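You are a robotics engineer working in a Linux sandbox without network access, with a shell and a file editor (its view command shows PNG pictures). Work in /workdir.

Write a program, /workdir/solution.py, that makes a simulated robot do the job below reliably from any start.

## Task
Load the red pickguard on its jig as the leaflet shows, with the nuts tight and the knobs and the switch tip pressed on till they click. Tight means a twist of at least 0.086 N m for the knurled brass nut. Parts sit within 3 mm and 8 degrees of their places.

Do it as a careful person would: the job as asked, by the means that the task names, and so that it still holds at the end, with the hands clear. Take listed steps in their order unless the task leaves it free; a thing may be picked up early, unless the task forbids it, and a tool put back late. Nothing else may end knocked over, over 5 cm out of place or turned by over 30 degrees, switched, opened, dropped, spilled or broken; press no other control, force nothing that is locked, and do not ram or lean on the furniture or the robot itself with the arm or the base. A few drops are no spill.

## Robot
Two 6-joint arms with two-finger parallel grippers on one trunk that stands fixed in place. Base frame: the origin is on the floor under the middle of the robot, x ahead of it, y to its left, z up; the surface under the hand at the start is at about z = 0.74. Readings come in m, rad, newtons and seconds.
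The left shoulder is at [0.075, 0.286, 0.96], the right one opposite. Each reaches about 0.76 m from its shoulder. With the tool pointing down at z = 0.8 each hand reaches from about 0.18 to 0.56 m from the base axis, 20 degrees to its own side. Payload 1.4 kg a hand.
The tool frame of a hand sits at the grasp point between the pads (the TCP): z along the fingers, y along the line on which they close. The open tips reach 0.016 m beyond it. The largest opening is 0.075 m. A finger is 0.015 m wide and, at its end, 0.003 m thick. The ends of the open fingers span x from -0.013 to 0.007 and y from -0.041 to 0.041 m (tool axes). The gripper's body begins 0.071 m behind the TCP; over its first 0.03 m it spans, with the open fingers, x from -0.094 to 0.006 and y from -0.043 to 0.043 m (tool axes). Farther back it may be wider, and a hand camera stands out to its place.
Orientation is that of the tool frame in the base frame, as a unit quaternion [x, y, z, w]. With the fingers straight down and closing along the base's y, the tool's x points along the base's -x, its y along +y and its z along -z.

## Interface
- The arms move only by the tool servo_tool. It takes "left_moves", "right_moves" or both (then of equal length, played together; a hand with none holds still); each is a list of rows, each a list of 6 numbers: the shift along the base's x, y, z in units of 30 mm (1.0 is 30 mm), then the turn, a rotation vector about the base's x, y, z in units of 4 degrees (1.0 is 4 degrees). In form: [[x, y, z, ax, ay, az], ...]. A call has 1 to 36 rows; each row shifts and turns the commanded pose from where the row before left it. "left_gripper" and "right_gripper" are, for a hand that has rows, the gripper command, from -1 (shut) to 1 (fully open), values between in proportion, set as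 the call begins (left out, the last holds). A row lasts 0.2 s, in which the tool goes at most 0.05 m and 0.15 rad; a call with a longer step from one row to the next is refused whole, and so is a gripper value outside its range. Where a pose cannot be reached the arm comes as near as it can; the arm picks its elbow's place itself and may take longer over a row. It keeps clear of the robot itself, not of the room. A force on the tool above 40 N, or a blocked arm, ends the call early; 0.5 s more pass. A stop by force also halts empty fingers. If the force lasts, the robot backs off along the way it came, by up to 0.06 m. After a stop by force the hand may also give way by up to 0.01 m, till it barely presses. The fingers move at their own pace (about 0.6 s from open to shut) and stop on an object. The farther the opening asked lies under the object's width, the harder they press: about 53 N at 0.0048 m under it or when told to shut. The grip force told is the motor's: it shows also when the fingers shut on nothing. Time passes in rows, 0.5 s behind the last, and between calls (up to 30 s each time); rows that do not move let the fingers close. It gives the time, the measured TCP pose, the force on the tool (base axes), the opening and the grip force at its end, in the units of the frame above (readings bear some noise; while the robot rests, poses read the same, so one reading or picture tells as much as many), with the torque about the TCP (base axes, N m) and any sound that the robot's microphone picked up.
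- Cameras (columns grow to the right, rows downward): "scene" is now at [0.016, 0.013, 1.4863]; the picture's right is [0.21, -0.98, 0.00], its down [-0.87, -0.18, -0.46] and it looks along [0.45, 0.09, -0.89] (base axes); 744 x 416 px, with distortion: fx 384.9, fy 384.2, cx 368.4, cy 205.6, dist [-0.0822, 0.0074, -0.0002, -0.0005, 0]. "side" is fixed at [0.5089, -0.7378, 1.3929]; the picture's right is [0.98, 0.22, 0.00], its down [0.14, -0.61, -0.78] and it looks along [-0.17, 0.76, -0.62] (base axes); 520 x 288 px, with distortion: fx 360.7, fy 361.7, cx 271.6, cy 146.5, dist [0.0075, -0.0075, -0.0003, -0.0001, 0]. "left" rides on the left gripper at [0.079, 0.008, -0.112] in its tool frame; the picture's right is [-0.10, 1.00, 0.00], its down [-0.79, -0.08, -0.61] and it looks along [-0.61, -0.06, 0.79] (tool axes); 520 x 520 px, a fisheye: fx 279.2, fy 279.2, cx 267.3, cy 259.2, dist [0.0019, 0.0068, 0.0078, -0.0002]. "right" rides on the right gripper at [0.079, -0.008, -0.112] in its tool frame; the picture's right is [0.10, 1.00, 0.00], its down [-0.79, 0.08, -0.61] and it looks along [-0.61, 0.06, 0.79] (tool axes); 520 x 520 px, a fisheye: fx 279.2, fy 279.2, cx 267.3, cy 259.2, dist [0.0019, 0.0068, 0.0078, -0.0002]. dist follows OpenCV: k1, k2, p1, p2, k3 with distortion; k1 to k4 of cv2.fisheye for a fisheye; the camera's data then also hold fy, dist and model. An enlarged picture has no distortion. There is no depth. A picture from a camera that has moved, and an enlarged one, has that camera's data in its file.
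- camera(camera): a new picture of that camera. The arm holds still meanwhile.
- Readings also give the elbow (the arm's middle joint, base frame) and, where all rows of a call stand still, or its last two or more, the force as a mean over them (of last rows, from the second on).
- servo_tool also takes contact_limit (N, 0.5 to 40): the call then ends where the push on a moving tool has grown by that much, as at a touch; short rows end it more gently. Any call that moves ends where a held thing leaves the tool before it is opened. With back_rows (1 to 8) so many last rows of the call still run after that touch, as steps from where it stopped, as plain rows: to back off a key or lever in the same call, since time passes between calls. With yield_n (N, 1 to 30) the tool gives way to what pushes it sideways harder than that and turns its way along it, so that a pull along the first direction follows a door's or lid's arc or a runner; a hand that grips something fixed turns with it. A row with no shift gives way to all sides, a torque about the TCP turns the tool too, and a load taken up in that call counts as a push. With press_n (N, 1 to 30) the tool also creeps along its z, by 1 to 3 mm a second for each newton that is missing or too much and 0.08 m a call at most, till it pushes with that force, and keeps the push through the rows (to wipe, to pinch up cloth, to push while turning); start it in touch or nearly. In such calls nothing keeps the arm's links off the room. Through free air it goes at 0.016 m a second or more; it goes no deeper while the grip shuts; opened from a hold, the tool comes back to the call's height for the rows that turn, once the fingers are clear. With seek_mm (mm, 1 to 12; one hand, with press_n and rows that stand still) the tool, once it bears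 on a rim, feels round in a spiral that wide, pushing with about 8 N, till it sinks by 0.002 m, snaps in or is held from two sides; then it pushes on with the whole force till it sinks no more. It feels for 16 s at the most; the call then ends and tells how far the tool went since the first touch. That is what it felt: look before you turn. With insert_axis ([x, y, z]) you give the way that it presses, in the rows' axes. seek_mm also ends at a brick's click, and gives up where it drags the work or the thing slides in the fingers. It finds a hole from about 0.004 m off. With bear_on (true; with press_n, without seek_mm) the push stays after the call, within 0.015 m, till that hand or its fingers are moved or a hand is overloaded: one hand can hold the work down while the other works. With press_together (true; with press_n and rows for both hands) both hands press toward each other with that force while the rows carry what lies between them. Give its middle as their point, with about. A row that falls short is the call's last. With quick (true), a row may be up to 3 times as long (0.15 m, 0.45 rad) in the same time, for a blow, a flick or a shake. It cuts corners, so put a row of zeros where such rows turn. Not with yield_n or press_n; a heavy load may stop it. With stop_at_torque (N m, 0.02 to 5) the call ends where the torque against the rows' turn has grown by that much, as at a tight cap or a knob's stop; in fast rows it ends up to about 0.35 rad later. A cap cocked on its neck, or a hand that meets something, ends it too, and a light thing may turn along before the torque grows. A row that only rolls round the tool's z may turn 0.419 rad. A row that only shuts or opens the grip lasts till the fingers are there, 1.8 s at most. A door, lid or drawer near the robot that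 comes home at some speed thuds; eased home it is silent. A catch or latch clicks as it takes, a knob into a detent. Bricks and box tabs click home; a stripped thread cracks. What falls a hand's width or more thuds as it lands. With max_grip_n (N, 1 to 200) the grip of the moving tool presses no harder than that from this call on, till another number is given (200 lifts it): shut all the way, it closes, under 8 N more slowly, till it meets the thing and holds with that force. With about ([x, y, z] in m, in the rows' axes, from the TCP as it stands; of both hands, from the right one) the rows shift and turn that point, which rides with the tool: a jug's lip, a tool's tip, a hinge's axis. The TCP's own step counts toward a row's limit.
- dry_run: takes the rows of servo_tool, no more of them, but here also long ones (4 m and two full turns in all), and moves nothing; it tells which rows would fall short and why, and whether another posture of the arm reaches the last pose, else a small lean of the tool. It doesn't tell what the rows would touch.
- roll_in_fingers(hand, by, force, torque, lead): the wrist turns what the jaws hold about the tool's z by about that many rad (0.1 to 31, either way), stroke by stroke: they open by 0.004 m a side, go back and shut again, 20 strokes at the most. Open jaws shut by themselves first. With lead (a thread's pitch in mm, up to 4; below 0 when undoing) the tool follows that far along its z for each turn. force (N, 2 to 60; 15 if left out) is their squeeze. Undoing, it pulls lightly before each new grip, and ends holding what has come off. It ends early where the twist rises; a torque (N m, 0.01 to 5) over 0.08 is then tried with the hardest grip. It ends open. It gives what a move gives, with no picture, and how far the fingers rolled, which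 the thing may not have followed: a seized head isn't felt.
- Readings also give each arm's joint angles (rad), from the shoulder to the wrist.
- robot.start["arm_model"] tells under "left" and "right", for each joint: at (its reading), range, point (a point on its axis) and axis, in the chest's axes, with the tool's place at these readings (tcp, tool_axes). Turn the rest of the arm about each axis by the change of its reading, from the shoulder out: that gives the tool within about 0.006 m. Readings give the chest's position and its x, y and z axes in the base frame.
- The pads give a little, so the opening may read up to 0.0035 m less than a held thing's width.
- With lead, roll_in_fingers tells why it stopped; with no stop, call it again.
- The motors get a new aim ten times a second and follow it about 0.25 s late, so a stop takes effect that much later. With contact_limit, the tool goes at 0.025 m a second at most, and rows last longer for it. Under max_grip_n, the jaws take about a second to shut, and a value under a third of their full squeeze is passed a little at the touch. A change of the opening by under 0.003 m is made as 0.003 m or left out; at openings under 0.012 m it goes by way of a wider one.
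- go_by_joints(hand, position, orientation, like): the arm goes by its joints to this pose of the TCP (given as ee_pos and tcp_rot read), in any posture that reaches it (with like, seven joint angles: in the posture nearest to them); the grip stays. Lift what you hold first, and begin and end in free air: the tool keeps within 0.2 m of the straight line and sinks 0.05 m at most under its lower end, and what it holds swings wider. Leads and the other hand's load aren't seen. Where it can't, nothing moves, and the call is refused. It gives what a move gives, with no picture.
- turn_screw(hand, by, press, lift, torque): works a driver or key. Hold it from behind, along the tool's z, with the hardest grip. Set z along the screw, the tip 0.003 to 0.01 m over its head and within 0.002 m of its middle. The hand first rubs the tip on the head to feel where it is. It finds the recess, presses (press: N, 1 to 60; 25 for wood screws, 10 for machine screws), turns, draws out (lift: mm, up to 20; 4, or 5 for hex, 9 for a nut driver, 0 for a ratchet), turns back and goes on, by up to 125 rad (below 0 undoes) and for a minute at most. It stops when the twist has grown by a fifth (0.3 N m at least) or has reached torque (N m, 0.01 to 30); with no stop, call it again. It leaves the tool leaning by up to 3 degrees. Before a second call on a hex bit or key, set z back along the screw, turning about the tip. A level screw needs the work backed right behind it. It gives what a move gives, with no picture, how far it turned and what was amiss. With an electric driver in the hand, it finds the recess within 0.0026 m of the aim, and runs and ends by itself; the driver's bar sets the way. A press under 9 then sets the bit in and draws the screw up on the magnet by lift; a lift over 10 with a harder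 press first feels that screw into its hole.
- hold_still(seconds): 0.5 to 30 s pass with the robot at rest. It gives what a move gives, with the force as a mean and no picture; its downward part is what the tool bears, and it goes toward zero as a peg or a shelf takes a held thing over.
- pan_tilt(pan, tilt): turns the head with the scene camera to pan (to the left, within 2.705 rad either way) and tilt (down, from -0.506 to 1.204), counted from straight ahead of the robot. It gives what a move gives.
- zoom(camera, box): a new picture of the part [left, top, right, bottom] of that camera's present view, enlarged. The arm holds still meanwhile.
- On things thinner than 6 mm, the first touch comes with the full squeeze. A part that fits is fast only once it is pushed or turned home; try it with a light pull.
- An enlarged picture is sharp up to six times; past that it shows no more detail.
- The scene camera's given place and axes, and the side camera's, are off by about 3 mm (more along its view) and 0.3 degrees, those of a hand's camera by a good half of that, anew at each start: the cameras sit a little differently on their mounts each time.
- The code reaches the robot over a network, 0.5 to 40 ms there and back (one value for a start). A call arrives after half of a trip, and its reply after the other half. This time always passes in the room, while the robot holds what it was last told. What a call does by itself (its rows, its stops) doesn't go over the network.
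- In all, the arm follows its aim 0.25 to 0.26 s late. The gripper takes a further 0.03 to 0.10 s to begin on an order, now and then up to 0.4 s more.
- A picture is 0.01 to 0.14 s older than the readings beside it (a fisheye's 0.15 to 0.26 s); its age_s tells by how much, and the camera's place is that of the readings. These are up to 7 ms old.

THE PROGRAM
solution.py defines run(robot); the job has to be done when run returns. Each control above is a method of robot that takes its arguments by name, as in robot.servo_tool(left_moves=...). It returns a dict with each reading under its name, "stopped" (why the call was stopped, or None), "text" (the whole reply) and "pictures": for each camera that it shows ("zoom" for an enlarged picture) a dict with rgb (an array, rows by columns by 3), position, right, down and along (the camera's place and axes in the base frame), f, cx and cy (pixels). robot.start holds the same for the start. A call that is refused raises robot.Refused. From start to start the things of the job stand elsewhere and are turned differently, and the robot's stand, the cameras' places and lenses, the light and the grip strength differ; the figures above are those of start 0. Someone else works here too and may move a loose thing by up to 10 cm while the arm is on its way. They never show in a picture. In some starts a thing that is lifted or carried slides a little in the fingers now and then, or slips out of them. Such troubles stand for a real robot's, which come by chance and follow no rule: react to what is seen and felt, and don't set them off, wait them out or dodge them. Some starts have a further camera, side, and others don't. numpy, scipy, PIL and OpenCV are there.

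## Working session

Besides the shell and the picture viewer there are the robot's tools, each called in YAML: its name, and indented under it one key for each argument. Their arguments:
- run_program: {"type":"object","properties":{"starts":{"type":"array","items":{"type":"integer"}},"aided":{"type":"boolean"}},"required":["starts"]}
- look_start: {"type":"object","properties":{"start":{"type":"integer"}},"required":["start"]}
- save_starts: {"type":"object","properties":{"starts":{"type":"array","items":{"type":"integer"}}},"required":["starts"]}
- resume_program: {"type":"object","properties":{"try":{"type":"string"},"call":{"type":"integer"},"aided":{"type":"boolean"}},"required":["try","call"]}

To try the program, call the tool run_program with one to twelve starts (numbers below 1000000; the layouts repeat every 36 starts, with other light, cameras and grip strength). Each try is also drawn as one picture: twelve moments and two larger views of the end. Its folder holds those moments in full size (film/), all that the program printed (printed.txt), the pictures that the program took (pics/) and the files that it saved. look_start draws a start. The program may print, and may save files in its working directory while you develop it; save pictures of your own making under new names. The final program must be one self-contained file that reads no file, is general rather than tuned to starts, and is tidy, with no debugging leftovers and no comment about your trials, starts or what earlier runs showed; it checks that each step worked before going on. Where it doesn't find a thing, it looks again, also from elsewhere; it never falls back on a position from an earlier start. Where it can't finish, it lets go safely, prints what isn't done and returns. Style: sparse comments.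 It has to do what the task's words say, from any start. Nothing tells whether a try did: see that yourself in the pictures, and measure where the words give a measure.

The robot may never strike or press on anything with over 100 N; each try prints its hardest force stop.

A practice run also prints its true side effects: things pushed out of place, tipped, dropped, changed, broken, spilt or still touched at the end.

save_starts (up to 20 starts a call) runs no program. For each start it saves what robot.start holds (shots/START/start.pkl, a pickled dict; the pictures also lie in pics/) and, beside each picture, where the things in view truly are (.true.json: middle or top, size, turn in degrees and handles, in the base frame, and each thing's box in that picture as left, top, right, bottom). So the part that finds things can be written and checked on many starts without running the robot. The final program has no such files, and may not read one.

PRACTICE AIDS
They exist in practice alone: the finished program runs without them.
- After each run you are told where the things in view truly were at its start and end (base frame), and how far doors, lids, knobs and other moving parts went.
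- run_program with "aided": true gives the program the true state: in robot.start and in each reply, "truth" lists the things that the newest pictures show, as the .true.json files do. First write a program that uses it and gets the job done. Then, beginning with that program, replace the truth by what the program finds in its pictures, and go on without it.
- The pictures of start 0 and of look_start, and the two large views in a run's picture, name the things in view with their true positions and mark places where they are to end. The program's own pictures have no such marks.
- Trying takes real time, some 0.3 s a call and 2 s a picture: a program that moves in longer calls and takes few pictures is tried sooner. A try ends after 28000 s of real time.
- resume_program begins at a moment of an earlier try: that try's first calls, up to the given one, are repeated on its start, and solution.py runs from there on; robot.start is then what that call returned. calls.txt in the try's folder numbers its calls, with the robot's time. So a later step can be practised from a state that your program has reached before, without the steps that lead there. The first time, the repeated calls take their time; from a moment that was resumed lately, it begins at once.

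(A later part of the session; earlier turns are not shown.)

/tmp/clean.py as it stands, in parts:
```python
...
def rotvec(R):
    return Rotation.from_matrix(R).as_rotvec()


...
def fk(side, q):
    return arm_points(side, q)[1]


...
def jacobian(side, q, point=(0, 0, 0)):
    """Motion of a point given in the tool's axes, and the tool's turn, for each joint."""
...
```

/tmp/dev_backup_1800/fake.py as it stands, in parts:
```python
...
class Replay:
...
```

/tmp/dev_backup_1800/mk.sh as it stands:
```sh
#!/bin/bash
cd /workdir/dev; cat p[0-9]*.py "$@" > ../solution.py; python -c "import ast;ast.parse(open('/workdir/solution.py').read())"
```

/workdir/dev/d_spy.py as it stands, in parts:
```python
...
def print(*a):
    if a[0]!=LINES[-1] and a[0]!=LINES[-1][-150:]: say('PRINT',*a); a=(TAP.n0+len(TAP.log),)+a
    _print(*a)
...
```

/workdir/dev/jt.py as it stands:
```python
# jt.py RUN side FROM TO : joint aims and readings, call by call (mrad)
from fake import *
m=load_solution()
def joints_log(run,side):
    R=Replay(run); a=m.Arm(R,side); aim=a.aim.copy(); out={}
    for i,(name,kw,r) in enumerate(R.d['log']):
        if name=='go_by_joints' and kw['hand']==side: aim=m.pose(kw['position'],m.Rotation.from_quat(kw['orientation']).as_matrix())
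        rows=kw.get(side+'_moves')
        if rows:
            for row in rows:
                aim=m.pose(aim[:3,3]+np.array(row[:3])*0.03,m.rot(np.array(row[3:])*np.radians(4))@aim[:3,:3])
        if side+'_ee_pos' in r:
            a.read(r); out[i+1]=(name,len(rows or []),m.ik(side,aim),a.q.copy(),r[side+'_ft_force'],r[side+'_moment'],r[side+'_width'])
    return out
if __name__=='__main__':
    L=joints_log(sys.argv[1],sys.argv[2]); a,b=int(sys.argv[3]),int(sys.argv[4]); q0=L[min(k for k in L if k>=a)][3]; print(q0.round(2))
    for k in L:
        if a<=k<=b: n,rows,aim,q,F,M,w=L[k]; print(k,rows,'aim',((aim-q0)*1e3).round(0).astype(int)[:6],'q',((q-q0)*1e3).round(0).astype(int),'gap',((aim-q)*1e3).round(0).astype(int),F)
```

```bash
cd /workdir/dev && cat > t66.py <<'E'
from jt import *
np.set_printoptions(precision=1,suppress=True,linewidth=200)
run,side=sys.argv[1:3]; L=joints_log(run,side); R=Replay(run); out=[]
for k,(n,rows,aim,q,F,M,w) in L.items():
    if n=='go_by_joints' and R.d['log'][k-1][1]['hand']==side: out.append((k,None))
    if rows and np.isfinite(aim).all():
        J=m.jacobian(side,q); gap=-(J.T@np.r_[F,M])/m.STIFFNESS
        A,B=m.fk(side,aim),m.fk(side,q+gap); out.append((k,np.r_[(A-B)[:3,3],m.rotvec(B[:3,:3].T@A[:3,:3])]*1e3,(aim-q-gap)*1e3,(aim-q)*1e3,gap*1e3))
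buf=[]
def flush():
    if buf: print(buf[0][0],len(buf),'pose err',np.mean([b[1] for b in buf],0),'joint',np.mean([b[2] for b in buf],0),'sd',np.std([b[2] for b in buf],0)); buf.clear()
for o in out:
    if o[1] is None: flush(); print(o[0],'resync')
    else:
        buf.append(o)
        if len(buf)>=int(sys.argv[3]): flush()
flush()
G=np.array([o[3] for o in out if o[1] is not None]); H=np.array([o[4] for o in out if o[1] is not None]); print([round(np.polyfit(G[:,i],H[:,i],1)[0],2) for i in range(6)])
E
python t66.py 038_start43 right 40
```

```text
3 resync
4 40 pose err [ 0.7  0.7  0.4  1.5 -2.9  0.1] joint [ 0.1  0.2  0.2 -4.9  1.3 -1.4] sd [ 3.6 11.   6.6 28.6  9.8  5.6]
93 40 pose err [-0.1 -0.1 -0.9 -3.5  1.1  3. ] joint [-0.4  2.4 -2.6  2.4  1.5 -2.1] sd [ 3.5 11.9  7.7 27.1 10.8  4.2]
142 40 pose err [ 0.6  0.4  1.3 -1.7 -3.4  5.5] joint [-0.4 -1.6 -2.   1.  -2.3 -2.5] sd [ 3.3 10.1  5.3 18.4 10.7  3.8]
190 40 pose err [-0.7 -0.8 -0.7 -8.1  1.7  4.3] joint [-0.9  4.9 -7.5  9.2  3.3 -2.3] sd [ 3.1 11.1  7.6 32.2  8.9  4.5]
240 40 pose err [ 0.6  0.   0.2 -0.4  1.1  1.7] joint [-1.8  0.  -4.1  5.3  2.1  0.1] sd [ 3.   7.6  5.5 17.1 11.   4.6]
289 40 pose err [-0.2 -0.8  0.   0.1  1.9  1.2] joint [-1.8  0.7 -2.4  7.   0.9  0.7] sd [ 3.5  7.   5.  15.9 10.3  4.9]
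338 40 pose err [-1.4 -1.   0.2  4.5  3.9  0.9] joint [-0.5  0.8 -1.9  8.8  1.8  0.1] sd [ 3.3  7.8  5.7 19.6  9.7  5.8]
387 40 pose err [ 0.1 -0.7  0.6 -9.2  5.   1.6] joint [-0.6  3.  -9.2 11.7 -0.6 -1.1] sd [ 3.4 11.1  5.7 21.2  8.8  4.6]
491 40 pose err [ 1.4 -1.5  2.7 -2.   0.2  4.3] joint [-3.5 -4.2 -6.1 11.9 -4.1 -0.9] sd [ 3.1  8.1  4.6 21.  10.7  6.3]
534 40 pose err [  3.4  -2.8   5.1 -11.8  11.5  10.9] joint [ -8.5  -6.5 -10.5  17.5  -4.3  -2.1] sd [ 4.4 10.8  5.7 29.4 11.4  6.9]
575 40 pose err [  3.1  -3.7   4.5 -18.2   6.8  12.3] joint [-10.5  -4.8 -11.1  19.8  -1.2  -1.7] sd [ 4.5 11.   7.2 27.5 14.5  6.6]
618 40 pose err [  4.5  -2.7   4.5 -14.6   6.9   4.9] joint [ -9.4  -6.9 -12.1  17.4  -7.3   4.8] sd [ 4.  10.   4.2 21.8  8.9  5.8]
663 40 pose err [ 6.6 -0.2  6.8 -0.9  7.8  1.6] joint [ -9.6 -11.2 -13.6  11.   -8.1   8.3] sd [ 4.2  6.7  3.8 19.5  9.4  7. ]
705 40 pose err [ 6.2 -2.1  7.  -5.2  4.7  5.7] joint [-13.2 -11.3 -14.7  18.8  -5.5   7.7] sd [ 5.2  7.7  5.9 19.7  8.9  5. ]
746 40 pose err [  7.4  -1.8   7.5 -12.7   1.8   9.1] joint [-15.4 -10.1 -19.5  20.8  -2.9   6.8] sd [ 5.7 10.   7.5 22.5 11.4  5.2]
787 40 pose err [ 7.1 -2.9  7.4 -2.5  1.3  6. ] joint [-16.8  -6.8 -24.9  27.5  -1.8  11.3] sd [ 5.3  9.7  4.7 22.1  9.2  6.8]
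832 40 pose err [  5.2  -5.1   5.9 -10.1  13.    2.8] joint [-16.5  -7.9 -16.3  33.5 -12.7  13.1] sd [ 4.   7.3  4.7 16.5 12.8  4.9]
875 15 pose err [  6.6  -4.6   6.9 -18.4  13.    2.5] joint [-17.5 -10.7 -17.1  32.5 -14.6  14.3] sd [ 4.3  8.9  4.6 17.3 11.7  6.1]
890 resync
891 40 pose err [ -0.2  -0.8  -0.  -11.3  -2.2   1.9] joint [-0.7  2.2 -4.4  9.6  0.2 -1. ] sd [ 3.2  8.8  4.8 22.5 10.2  6.4]
935 40 pose err [  1.6  -0.2   1.7 -10.2   5.7   5.5] joint [-1.1 -1.5 -6.2  7.2 -3.1 -4.2] sd [ 2.9  9.   4.4 21.1 11.   7.1]
976 40 pose err [ 1.4  1.6  1.7 -8.9 -3.8  5.8] joint [ 2.8 -3.5 -5.   5.2 -0.1 -8.4] sd [ 5.5 11.2  6.1 23.5 10.1  9.2]
1021 40 pose err [-0.6  2.8  1.   3.8  3.7 -4.8] joint [  5.7   3.6 -10.3  11.7   3.6  -0.6] sd [ 3.7 10.6  9.1 17.   7.5  5.1]
1068 40 pose err [-0.   3.2  1.2 -0.6 -0.4 -4.3] joint [  7.4   3.9 -11.4  10.8  -1.9  -4.3] sd [ 2.8 11.4  8.3 26.7 11.4  3.8]
1117 7 pose err [ 0.2  3.8  2.2 -7.4 -7.4 -0. ] joint [  3.7  -3.2 -11.   -0.1  -0.4   0.2] sd [ 6.4 16.6 18.4 18.1  9.8  7.3]
[np.float64(0.01), np.float64(0.4), np.float64(0.24), np.float64(0.35), np.float64(0.74), np.float64(0.36)]
```

```bash
cd /workdir/dev; ls -la p*.py mk.sh; wc -l p*.py; cat mk.sh; cat p6_arm.py
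```

```text
-rwxr-xr-x 1 agent agent   260 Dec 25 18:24 mk.sh
-rw-r--r-- 1 agent agent  4799 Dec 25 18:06 p0_kin.py
-rw-r--r-- 1 agent agent  3377 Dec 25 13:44 p1_cam.py
-rw-r--r-- 1 agent agent  5274 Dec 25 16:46 p2_shape.py
-rw-r--r-- 1 agent agent  5884 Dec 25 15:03 p3_fit.py
-rw-r--r-- 1 agent agent 10425 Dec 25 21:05 p4_things.py
-rw-r--r-- 1 agent agent  3336 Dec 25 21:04 p5_find.py
-rw-r--r-- 1 agent agent  7278 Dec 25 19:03 p5_g_detect.py
-rw-r--r-- 1 agent agent 13051 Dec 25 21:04 p6_arm.py
-rw-r--r-- 1 agent agent 15449 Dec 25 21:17 p7_plan.py
-rw-r--r-- 1 agent agent 19020 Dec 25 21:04 p8_job.py
-rw-r--r-- 1 agent agent 22237 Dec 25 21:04 p9_job.py
-rw-r--r-- 1 agent agent   344 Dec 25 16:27 p9z_run.py
   142 p0_kin.py
    68 p1_cam.py
   141 p2_shape.py
   118 p3_fit.py
   183 p4_things.py
    71 p5_find.py
   129 p5_g_detect.py
   259 p6_arm.py
   285 p7_plan.py
   331 p8_job.py
   433 p9_job.py
    11 p9z_run.py
  2171 total
#!/bin/bash
cd /workdir/dev; cat p[0-9]*.py "$@" > ../solution.py
[ $# -gt 0 ] && sed -i 's/^                return thing$/                thing.merit = merit; return thing/' ../solution.py
python -c "import ast;ast.parse(open('/workdir/solution.py').read())"


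FULL_OPENING = 0.075
STIFFNESS = np.array([80.0, 80.0, 80.0, 10.0, 10.0, 10.0])
SLACK = np.array([2.3, 0.7, 0.3, 0.3, 1.0, 0.5]) * 1e-3
MOST_LEAD = np.array([4, 8, 6, 30, 30, 15]) * 1e-3
# Calibration: joint offsets, the root's displacement, the camera's displacement, sag for each N m.
MODEL_MEAN = np.r_[np.zeros(18), 0, 0.7, 0.7, 5, 20, 0] * 1e-3
MODEL_SIGMA = np.r_[30, 30, 30, 60, 60, 60, 10, 10, 10, 12, 12, 12, 2, 2, 2, 3.5, 3.5, 3.5, 0.1, 0.5, 0.7, 4, 15, 0.1] * 1e-3


class Failed(Exception):
    pass


def eased(q0, q1, side, step=0.035, turn=0.11):
    """Joint values along a straight way in joint space, slow at both ends."""
    probes = [fk(side, q0 + (q1 - q0) * s) for s in np.linspace(0, 1, 7)]
    gaps = np.array([difference(a, b) for a, b in zip(probes, probes[1:])])
    n = 6 * max(np.linalg.norm(gaps[:, :3], axis=1).max() / step, np.linalg.norm(gaps[:, 3:], axis=1).max() / turn)
    speeds = np.ones(int(np.ceil(n)) + 2)
    speeds[[0, -1]], speeds[-2] = 0.3, 0.7
    return [q0 + (q1 - q0) * s for s in np.cumsum(speeds) / speeds.sum()]


class Arm:
    """One arm: its readings, where they put the hand in the workplace, and moves that allow for friction."""

    def __init__(self, robot, side):
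        self.robot, self.side = robot, side
        self.model, self.drift = MODEL_MEAN.copy(), np.eye(4)
        self.play, self.bias, self.drag = np.zeros(6), np.zeros(6), np.zeros(6)
        self.q, self.heard, self.stop, self.wood = None, "", None, None
        self.read(robot.start)
        self.aim, self.rest, self.lost = fk(side, self.q), self.q, True
        self.opening, self.calm, self.lead, self.wary = FULL_OPENING, True, np.zeros(6), 0.0

    def read(self, reply):
        j = np.array(reply[self.side + "_joint angles"])[[0, 1, 3, 4, 5, 6]] - [0, 0, 0, 0, PI / 2, 0]
        q = j * ([-1, 1, 1, 1, 1, 1] if self.side == "left" else [1, 1, 1, 1, -1, -1])
        T, J = fk(self.side, q), jacobian(self.side, q)
        turn = Rotation.from_quat(reply[self.side + "_tcp_rot"]).as_matrix() @ T[:3, :3].T
        miss = np.r_[reply[self.side + "_ee_pos"] - T[:3, 3], rotvec(turn)]
        spread = np.diag([0.01, 0.01, 0.01, 1.5, 1.5, 1.5])
        self.note(q + J.T @ np.linalg.solve(J @ J.T + spread, miss))
        self.width, self.twist = reply[self.side + "_width"], reply[self.side + "_moment"][2]
        self.heard += reply.get("heard") or ""
        return reply

    def note(self, q):
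        if self.q is not None:
            self.play = np.clip(self.play + q - self.q, -SLACK, SLACK)
        self.q = q

    def true_pose(self, q, play, model):
        bent = q - play + model[:6] + model[18:] * gravity_torque(self.side, q)
        return self.root(model) @ fk(self.side, bent)

    def root(self, model):
        return self.drift @ pose(ARM_ROOT[self.side]) @ nudge(model[6:12]) @ pose(-ARM_ROOT[self.side])

    def tool(self, q=None):
        return self.true_pose(self.q if q is None else q, self.play, self.model)

    def rough_joints(self, T):
        return ik(self.side, inv(self.root(self.model)) @ T) - self.model[:6] - self.model[18:] * [0, 9, 5, 0.5, 0, 0]

    def joints(self, T):
        q = ik(self.side, inv(self.root(self.model)) @ T) - self.model[:6]
        if not np.isfinite(q).all():
            raise Failed("a pose is out of reach")
        q = q - self.model[18:] * gravity_torque(self.side, q)
        return q + np.clip(self.play + q - self.q, -SLACK, SLACK)

    def friction(self, q):
        load = np.abs(gravity_torque(self.side, q))
        return np.array([3.0, 1.3 * load[1], 8.0, 3.5 + 5 * load[3], 5.0, 5.0]) * 1e-3 + self.drag

    def resync(self):
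        """Makes the commanded pose known again, and takes off any push."""
        self.aim, self.lost = fk(self.side, self.q + self.bias), False
        self.read(self.robot.go_by_joints(hand=self.side, position=self.aim[:3, 3].tolist(),
                                          orientation=Rotation.from_matrix(self.aim[:3, :3]).as_quat().tolist()))
        self.rest = self.q

    def rows(self, aims):
        rows = []
        for q in aims:
            T = fk(self.side, np.clip(q, JOINT_LOW + 0.002, JOINT_HIGH - 0.002))
            row = np.r_[(T[:3, 3] - self.aim[:3, 3]) / 0.03, rotvec(T[:3, :3] @ self.aim[:3, :3].T) / np.radians(4)]
            parts = int(max(norm(row[:3]) / 1.6, norm(row[3:]) / 2.1)) + 1
            rows += [(row.round(9) / parts).tolist()] * parts
            self.aim = T
        return rows

    def send(self, aims, still=0, **options):
        """Plays joint aims; tells whether all of them ran."""
        if self.lost:
            self.resync()
        rows, self.calm = self.rows(aims) + [[0.0] * 6] * still, still > 1 or not aims
        for i in range(0, len(rows), 36):
            reply = self.read(self.robot.servo_tool(**{self.side + "_moves": rows[i:i + 36]}, **options))
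            self.stop = reply["stopped"]
            if self.stop or any("out of reach" in key for key in reply):
                self.lost, self.wary = True, self.wary + 0.006 * ("robot's body" in reply["text"])
                return False
        return True

    def follow(self, path, push=None, still=0, **options):
        """Goes through these joint values, each joint led by its friction; push adds a force row by row."""
        if self.lost:
            self.resync()
        aims, before, start = [], self.q, self.q
        for i, q in enumerate(path):
            way = np.clip((q - before) / 0.0006, -1, 1) * (np.abs(path[-1] - start) + 4 * np.abs(q - before) > 0.002)
            aims.append(q + way * self.friction(q) + self.bias + (0 if push is None else push[i]))
            before = q
        for q in path[:-1]:
            self.note(q)
        done = self.send(aims, still, **options)
        self.rest, self.lead = self.q, np.zeros(6)
        if done and push is None and still > 1:
            self.learn(aims[-1], way, 0.08)
        return done

    def learn(self, aim, way, rate):
        miss = np.clip(aim - self.q - way * self.friction(self.q) - self.bias, -0.008, 0.008) * (np.abs(way) == 1)
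        self.bias = np.clip(self.bias + rate * miss, -0.02, 0.02)
        self.drag = np.clip(self.drag + rate * miss * way, -0.002, 0.008)

    def step(self, change, gain=0.45):
        """One small move of some joints, led further the longer they fall short; the others rest amid their friction."""
        way, before = np.sign(change), self.q
        self.send([np.where(way, self.q, self.rest) + change + way * 0.9 * self.friction(self.q) + self.bias + self.lead])
        self.rest = np.where(way, self.q, self.rest)
        short = np.abs(way) * np.clip(change - (self.q - before), -0.006, 0.006)
        self.lead = np.clip(self.lead + gain * short, -MOST_LEAD, MOST_LEAD)

    def line(self, T, step=0.012):
        A = self.tool()
        shift, turn = T[:3, 3] - A[:3, 3], rotvec(T[:3, :3] @ A[:3, :3].T)
        speeds = np.ones(int(max(norm(shift) / step, norm(turn) / 0.08)) + 2)
        speeds[-1] = 0.4
        return [self.joints(pose(A[:3, 3] + s * shift, rot(s * turn) @ A[:3, :3])) for s in np.cumsum(speeds) / speeds.sum()]

    def move(self, T, step=0.012, **options):
        if not self.follow(self.line(T, step), **options) or norm((self.tool() - T)[:3, 3]) > 0.012:
            raise Failed("the %s arm was stopped" % self.side)

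    def settle(self, goal, hold=np.eye(4), within=0.001, reach=0.02, rise=0.0, tries=6):
        """Small steps of shoulder and wrist till a frame held by the hand is at goal; gives what is left.

        reach weighs the heading. With rise, it stops that high, where the shoulder alone would carry it on to goal."""
        for attempt in range(tries + 1):
            P, J = self.tool() @ hold, jacobian(self.side, self.q, hold[:3, 3])
            miss = np.r_[goal[:3, 3] - P[:3, 3], rotvec(goal[:3, :3] @ P[:3, :3].T)[2] * (reach > 0)]
            slope = J[:2, 1] / J[2, 1] * (rise > 0)
            miss[:3] -= np.r_[slope * miss[2], -rise]
            error = max(norm(miss[:2]), abs(miss[3]) * reach)
            level = abs(miss[2]) < max(0.4 * rise, within)
            if (level and error < within) or attempt == tries:
                return error
            J = np.vstack([J[:2] - np.outer(slope, J[2]), J[2], J[5]])
            joints, aims = ([3, 4, 5], [0, 1, 3]) if level else ([1, 3, 4, 5], [0, 1, 2, 3])
            change = np.zeros(6)
            change[joints] = np.linalg.solve(J[np.ix_(aims, joints)], miss[aims])
            self.step(change * (np.abs(change) * [0, 0.5, 0, 0.25, 0.18, reach] > 0.5 * within))

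    def feel(self, goal, hold, reach, sink, tries=12):
        """Lowers a held frame lightly onto goal's level and slides it toward goal; tells whether it sank in."""
        for _ in range(tries):
            P, J = self.tool() @ hold, jacobian(self.side, self.q, hold[:3, 3])
            miss = np.r_[goal[:3, 3] - P[:3, 3], rotvec(goal[:3, :3] @ P[:3, :3].T)[2] * (reach > 0)]
            if miss[2] > sink:
                return True
            miss[:2] -= J[:2, 1] / J[2, 1] * min(miss[2], 0)
            change = np.zeros(6)
            change[3:] = np.linalg.solve(J[[0, 1, 5], 3:], miss[[0, 1, 3]])
            change *= np.abs(change) * [0, 0, 0, 0.25, 0.18, reach] > 0.00015
            change[1] = (miss[2] - sink - 0.001) / J[2, 1]
            self.step(change, 0.9)
        return goal[2, 3] - (self.tool() @ hold)[2, 3] > sink

    def bear(self, path, forces, point, still=0):
        """Follows a path while a point of the tool pushes down with these forces."""
        forces = np.broadcast_to(forces, len(path))
        return self.follow(path, [jacobian(self.side, q, point)[2] * -f / STIFFNESS for q, f in zip(path, forces)], still)

    def swing(self, T, axis, angle, force=0.0, step=0.14):
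        """Turns the tool from pose T about a vertical axis while it bears down; tells whether it got there."""
        speeds = np.ones(int(abs(angle) / step) + 1 + (abs(angle) > 0.5))
        speeds[[0, -1]] = 0.6
        path = [self.joints(turned(T, a, axis)) for a in angle * np.cumsum(speeds) / speeds.sum()]
        return self.bear(path, force, apply(inv(T), axis))

    def steady_twist(self):
        twists = [self.twist]
        for _ in range(3):
            self.send([], still=1)
            twists.append(self.twist)
        return np.mean(twists)

    def grip_options(self, opening):
        self.opening = float(np.clip(opening, 0, FULL_OPENING))
        return {self.side + "_gripper": 2 * self.opening / FULL_OPENING - 1}

    def grip(self, opening, **options):
        self.send([], still=1, **self.grip_options(opening), **options)

    def shut(self):
        """Closes gently first, so that a part that is met askew isn't flung away."""
        self.grip(0, max_grip_n=7)
        self.grip(0, max_grip_n=200)

    def picture(self, point, radius):
        """An enlarged picture of a ball round a point, with the camera's true pose."""
        if not self.calm:
            self.send([], still=1)
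        lens = self.lens()
        local = apply(inv(lens.T), point)
        half = float(np.clip(lens.f[0] * np.arctan2(radius, norm(local)), 42, 200))
        u, v = np.clip(lens.pixels(local), half, lens.w - half)
        reply = self.robot.zoom(camera=self.side, box=[u - half, v - half, u + half, v + half])
        if self.side + "_ee_pos" in reply:
            self.read(reply)
        view = View(reply["pictures"]["zoom"])
        view.arm, view.mount, view.width = self, inv(fk(self.side, self.q)) @ view.T, self.width
        view.q, view.play = self.q, self.play
        self.place_view(view)
        return view

    def mount_error(self, model):
        return pose(CAMERA_PLACE) @ nudge(model[12:18]) @ pose(-CAMERA_PLACE)

    def place_view(self, view):
        view.tool = self.true_pose(view.q, view.play, self.model)
        view.T = view.tool @ self.mount_error(self.model) @ view.mount

    def lens(self, tool=None):
        view = View(self.robot.start["pictures"][self.side])
        first = pose(self.robot.start[self.side + "_ee_pos"],
                     Rotation.from_quat(self.robot.start[self.side + "_tcp_rot"]).as_matrix())
        view.T = (self.tool() if tool is None else tool) @ self.mount_error(self.model) @ inv(first) @ view.T
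        return view

    def calibrate(self, sightings):
        """Fits the model to pictures: each gives a known pose as seen from the camera, and how sure that is."""
        def misses(model):
            out = [(model - MODEL_MEAN) / MODEL_SIGMA]
            for view, seen, anchor, weight in sightings:
                camera = self.true_pose(view.q, view.play, model) @ self.mount_error(model) @ view.mount
                out.append(weight @ difference(camera @ seen, anchor))
            return np.concatenate(out)

        self.model = least_squares(misses, self.model, x_scale=MODEL_SIGMA, loss="soft_l1", f_scale=2.0, max_nfev=8).x
        return float(np.sqrt(np.mean(misses(self.model) ** 2)))


CAMERA_PLACE = np.array([0.079, 0.0, -0.112])
```

```bash
cd /workdir/dev; cat p0_kin.py p1_cam.py
```

```text
from collections import namedtuple
from copy import copy
from functools import cache
from itertools import product

import numpy as np
import cv2
from scipy.optimize import least_squares
from scipy.spatial import ConvexHull
from scipy.spatial.transform import Rotation

PI = np.pi
SIDES = ("left", "right")
DOWN = np.diag([-1.0, 1.0, -1.0])


def rot(v):
    return Rotation.from_rotvec(np.array(v, float)).as_matrix()


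def rotvec(R):
    return Rotation.from_matrix(R).as_rotvec()


def rot_z(a):
    c, s = np.cos(a), np.sin(a)
    return np.array([[c, -s, 0], [s, c, 0], [0, 0, 1.0]])


def rot_y(a):
    c, s = np.cos(a), np.sin(a)
    return np.array([[c, 0, s], [0, 1.0, 0], [-s, 0, c]])


def rot_x(a):
    c, s = np.cos(a), np.sin(a)
    return np.array([[1.0, 0, 0], [0, c, -s], [0, s, c]])


def pose(p=(0, 0, 0), R=None):
    T = np.eye(4)
    T[:3, 3] = p
    if R is not None:
        T[:3, :3] = R
    return T


def flat_pose(x, y, z, yaw):
    return pose((x, y, z), rot_z(yaw))


def inv(T):
    return pose(-T[:3, :3].T @ T[:3, 3], T[:3, :3].T)


def apply(T, pts):
    return np.asarray(pts) @ T[:3, :3].T + T[:3, 3]


def shifted(T, d):
    return pose(T[:3, 3] + np.asarray(d), T[:3, :3])


def yaw_of(T):
    return np.arctan2(T[1, 0], T[0, 0])


def wrap(a, period=2 * PI):
    return (a + period / 2) % period - period / 2


def norm(v):
    return float(np.linalg.norm(v))


# Joint values used here: base yaw, shoulder, elbow, wrist pitch, wrist lean, wrist roll.
JOINT_LOW = np.array([-2.55, -1.535, 0.035, -1.535, -1.535, -2.059])
JOINT_HIGH = np.array([2.55, 2.059, 3.054, 1.535, 1.535, 2.059])
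UPPER, FORE, FORE_BEND = 0.264, np.hypot(0.245, 0.06), np.arctan2(0.06, 0.245)
WRIST_DROP, WRIST_IN_TOOL = 0.074, np.array([-0.044, 0.0, -0.1663])
ARM_ROOT = {"left": np.array([0.06, 0.3, 0.96]), "right": np.array([0.06, -0.3, 0.96])}


def arm_points(side, q):
    """Shoulder, elbow, wrist pitch joint and wrist centre, and the tool's pose."""
    Z = rot_z(q[0])
    bend, pitch = q[1] + q[2] - PI / 2 - FORE_BEND, q[1] + q[2] + q[3] - PI
    shoulder = ARM_ROOT[side] + Z @ [0.02, 0, 0]
    elbow = shoulder + Z @ [UPPER * np.sin(q[1]), 0, UPPER * np.cos(q[1])]
    knuckle = elbow + Z @ [FORE * np.cos(bend), 0, -FORE * np.sin(bend)]
    wrist = knuckle + Z @ rot_y(pitch) @ [0, 0, -WRIST_DROP]
    R = Z @ rot_y(pitch) @ rot_x(q[4]) @ rot_z(q[5]) @ DOWN
    return np.array([shoulder, elbow, knuckle, wrist]), pose(wrist - R @ WRIST_IN_TOOL, R)


def fk(side, q):
    return arm_points(side, q)[1]


def ik(side, T):
    """Joint values for one pose or a stack of poses; NaN where it is out of reach."""
    R = T[..., :3, :3]
    w = T[..., :3, 3] + R @ WRIST_IN_TOOL - ARM_ROOT[side]
    q1 = np.arctan2(w[..., 1], w[..., 0])
    c, s = np.cos(q1)[..., None], np.sin(q1)[..., None]
    M = R @ DOWN
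    m0, m1, m2 = c * M[..., 0, :] + s * M[..., 1, :], c * M[..., 1, :] - s * M[..., 0, :], M[..., 2, :]
    pitch = np.arctan2(m0[..., 2], m2[..., 2])
    q5 = np.arcsin(np.clip(-m1[..., 2], -1, 1))
    q6 = np.arctan2(m1[..., 0], m1[..., 1])
    r = np.hypot(w[..., 0], w[..., 1]) - 0.02 + WRIST_DROP * np.sin(pitch)
    h = w[..., 2] + WRIST_DROP * np.cos(pitch)
    with np.errstate(invalid="ignore"):
        bend = np.arccos((r * r + h * h - UPPER ** 2 - FORE ** 2) / (2 * UPPER * FORE))
    q2 = np.arctan2(r, h) - np.arctan2(FORE * np.sin(bend), UPPER + FORE * np.cos(bend))
    q3 = bend + FORE_BEND
    return np.stack([q1, q2, q3, pitch + PI - q2 - q3, q5, q6], -1)


def joint_margin(q):
    """Distance to the nearest joint stop or to the stretched elbow; -1 where out of reach."""
    m = np.minimum(q - JOINT_LOW, JOINT_HIGH - q).min(-1)
    return np.nan_to_num(np.minimum(m, 0.5 * (q[..., 2] - FORE_BEND - 0.2)), nan=-1.0)


def jacobian(side, q, point=(0, 0, 0)):
    """Motion of a point given in the tool's axes, and the tool's turn, for each joint."""
    (shoulder, elbow, knuckle, wrist), T = arm_points(side, q)
    Z = rot_z(q[0])
    axes = np.array([Z[:, 2], Z[:, 1], Z[:, 1], Z[:, 1], Z @ rot_y(q[1] + q[2] + q[3] - PI)[:, 0], -T[:3, 2]])
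    origins = np.array([ARM_ROOT[side], shoulder, elbow, knuckle, wrist, wrist])
    return np.vstack([np.cross(axes, apply(T, point) - origins).T, axes.T])


def gravity_torque(side, q):
    (shoulder, elbow, knuckle, wrist), T = arm_points(side, q)
    centres = np.array([(shoulder + elbow) / 2, (elbow + knuckle) / 2, (knuckle + wrist) / 2, wrist,
                        apply(T, [-0.04, 0, -0.09])])
    weights = 9.81 * np.array([1.2, 1.0, 0.45, 0.4, 0.75])
    ahead = rot_z(q[0])[:, 0]
    pitching = [weights[k:] @ ((centres[k:] - joint) @ ahead) for k, joint in enumerate((shoulder, elbow, knuckle))]
    return np.r_[0, pitching, -weights[4] * jacobian(side, q, [-0.04, 0, -0.09])[2, 4:]]


class View:
    """A picture with its lens and the camera's pose (x right, y down, z along the view)."""

    def __init__(self, data):
        self.rgb = np.ascontiguousarray(data["rgb"])
        self.h, self.w = self.rgb.shape[:2]
        axes = np.array([data["right"], data["down"], data["along"]], float).T
        self.T = pose(data["position"], Rotation.from_matrix(axes).as_matrix())
        self.f = np.array([data["f"], data.get("fy", data["f"])], float)
        self.c = np.array([data["cx"], data["cy"]], float)
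        self.model = data.get("model")
        self.dist = np.array(data.get("dist", np.zeros(5)), float)
        self.tool = None

    def pixels(self, pts):
        """Pixels of points given in the camera's own axes."""
        k = self.dist
        if self.model == "fisheye":
            r = np.maximum(np.hypot(pts[..., 0], pts[..., 1]), 1e-9)
            t = np.arctan2(r, pts[..., 2])
            t2 = t * t
            xy = pts[..., :2] * (t * (1 + t2 * (k[0] + t2 * (k[1] + t2 * (k[2] + t2 * k[3])))) / r)[..., None]
        else:
            xy = pts[..., :2] / np.maximum(pts[..., 2:], 1e-3)
            if self.model:
                r2 = np.minimum((xy * xy).sum(-1, keepdims=True), 3.0)
                xy = xy * (1 + r2 * (k[0] + r2 * k[1]))
        return xy * self.f + self.c

    def project(self, pts):
        return self.pixels(apply(inv(self.T), pts))

    def inside(self, uv, border=0):
        return ((uv[..., 0] >= border) & (uv[..., 0] <= self.w - 1 - border)
                & (uv[..., 1] >= border) & (uv[..., 1] <= self.h - 1 - border))

    def on_plane(self, uv, z):
        """Where the rays of these pixels of an enlarged picture meet a level plane."""
        xy = (np.asarray(uv, float) - self.c) / self.f
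        rays = np.concatenate([xy, np.ones_like(xy[..., :1])], -1) @ self.T[:3, :3].T
        return self.T[:3, 3] + rays * ((z - self.T[2, 3]) / rays[..., 2:])

    def sample(self, uv, image=None):
        uv = np.asarray(uv, np.float32)
        grid = uv if uv.ndim == 3 else uv[None]
        out = cv2.remap(self.rgb if image is None else image, grid[..., 0], grid[..., 1],
                        cv2.INTER_LINEAR, borderMode=cv2.BORDER_REPLICATE)
        return out if uv.ndim == 3 else out[0]


def level_view(views, z, low, high, cell):
    """Pictures from one place joined into one that looks straight down on a part of the plane at z."""
    eye = views[0].T[:3, 3]
    rows, columns = np.ceil((np.array(high) - low) / cell).astype(int)
    flat = View(dict(rgb=np.zeros((rows, columns, 3), np.uint8), position=eye, right=[0, -1, 0], down=[-1, 0, 0],
                     along=[0, 0, -1], f=(eye[2] - z) / cell, cx=(high[1] - eye[1]) / cell, cy=(high[0] - eye[0]) / cell))
    pts = flat.on_plane(np.stack(np.meshgrid(np.arange(columns), np.arange(rows)), -1), z).astype(np.float32)
    total, weights = np.zeros((rows, columns, 3), np.float32), np.zeros((rows, columns), np.float32)
    for view in views:
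        uv = view.project(pts).astype(np.float32)
        weight = np.clip(np.minimum(uv, [view.w - 1, view.h - 1] - uv).min(-1), 0, 40).astype(np.float32) ** 2
        total += view.sample(uv) * weight[..., None]
        weights += weight
    flat.rgb, flat.covered = (total / np.maximum(weights, 1e-6)[..., None] + 0.5).astype(np.uint8), weights > 0
    flat.cell = cell
    return flat
```

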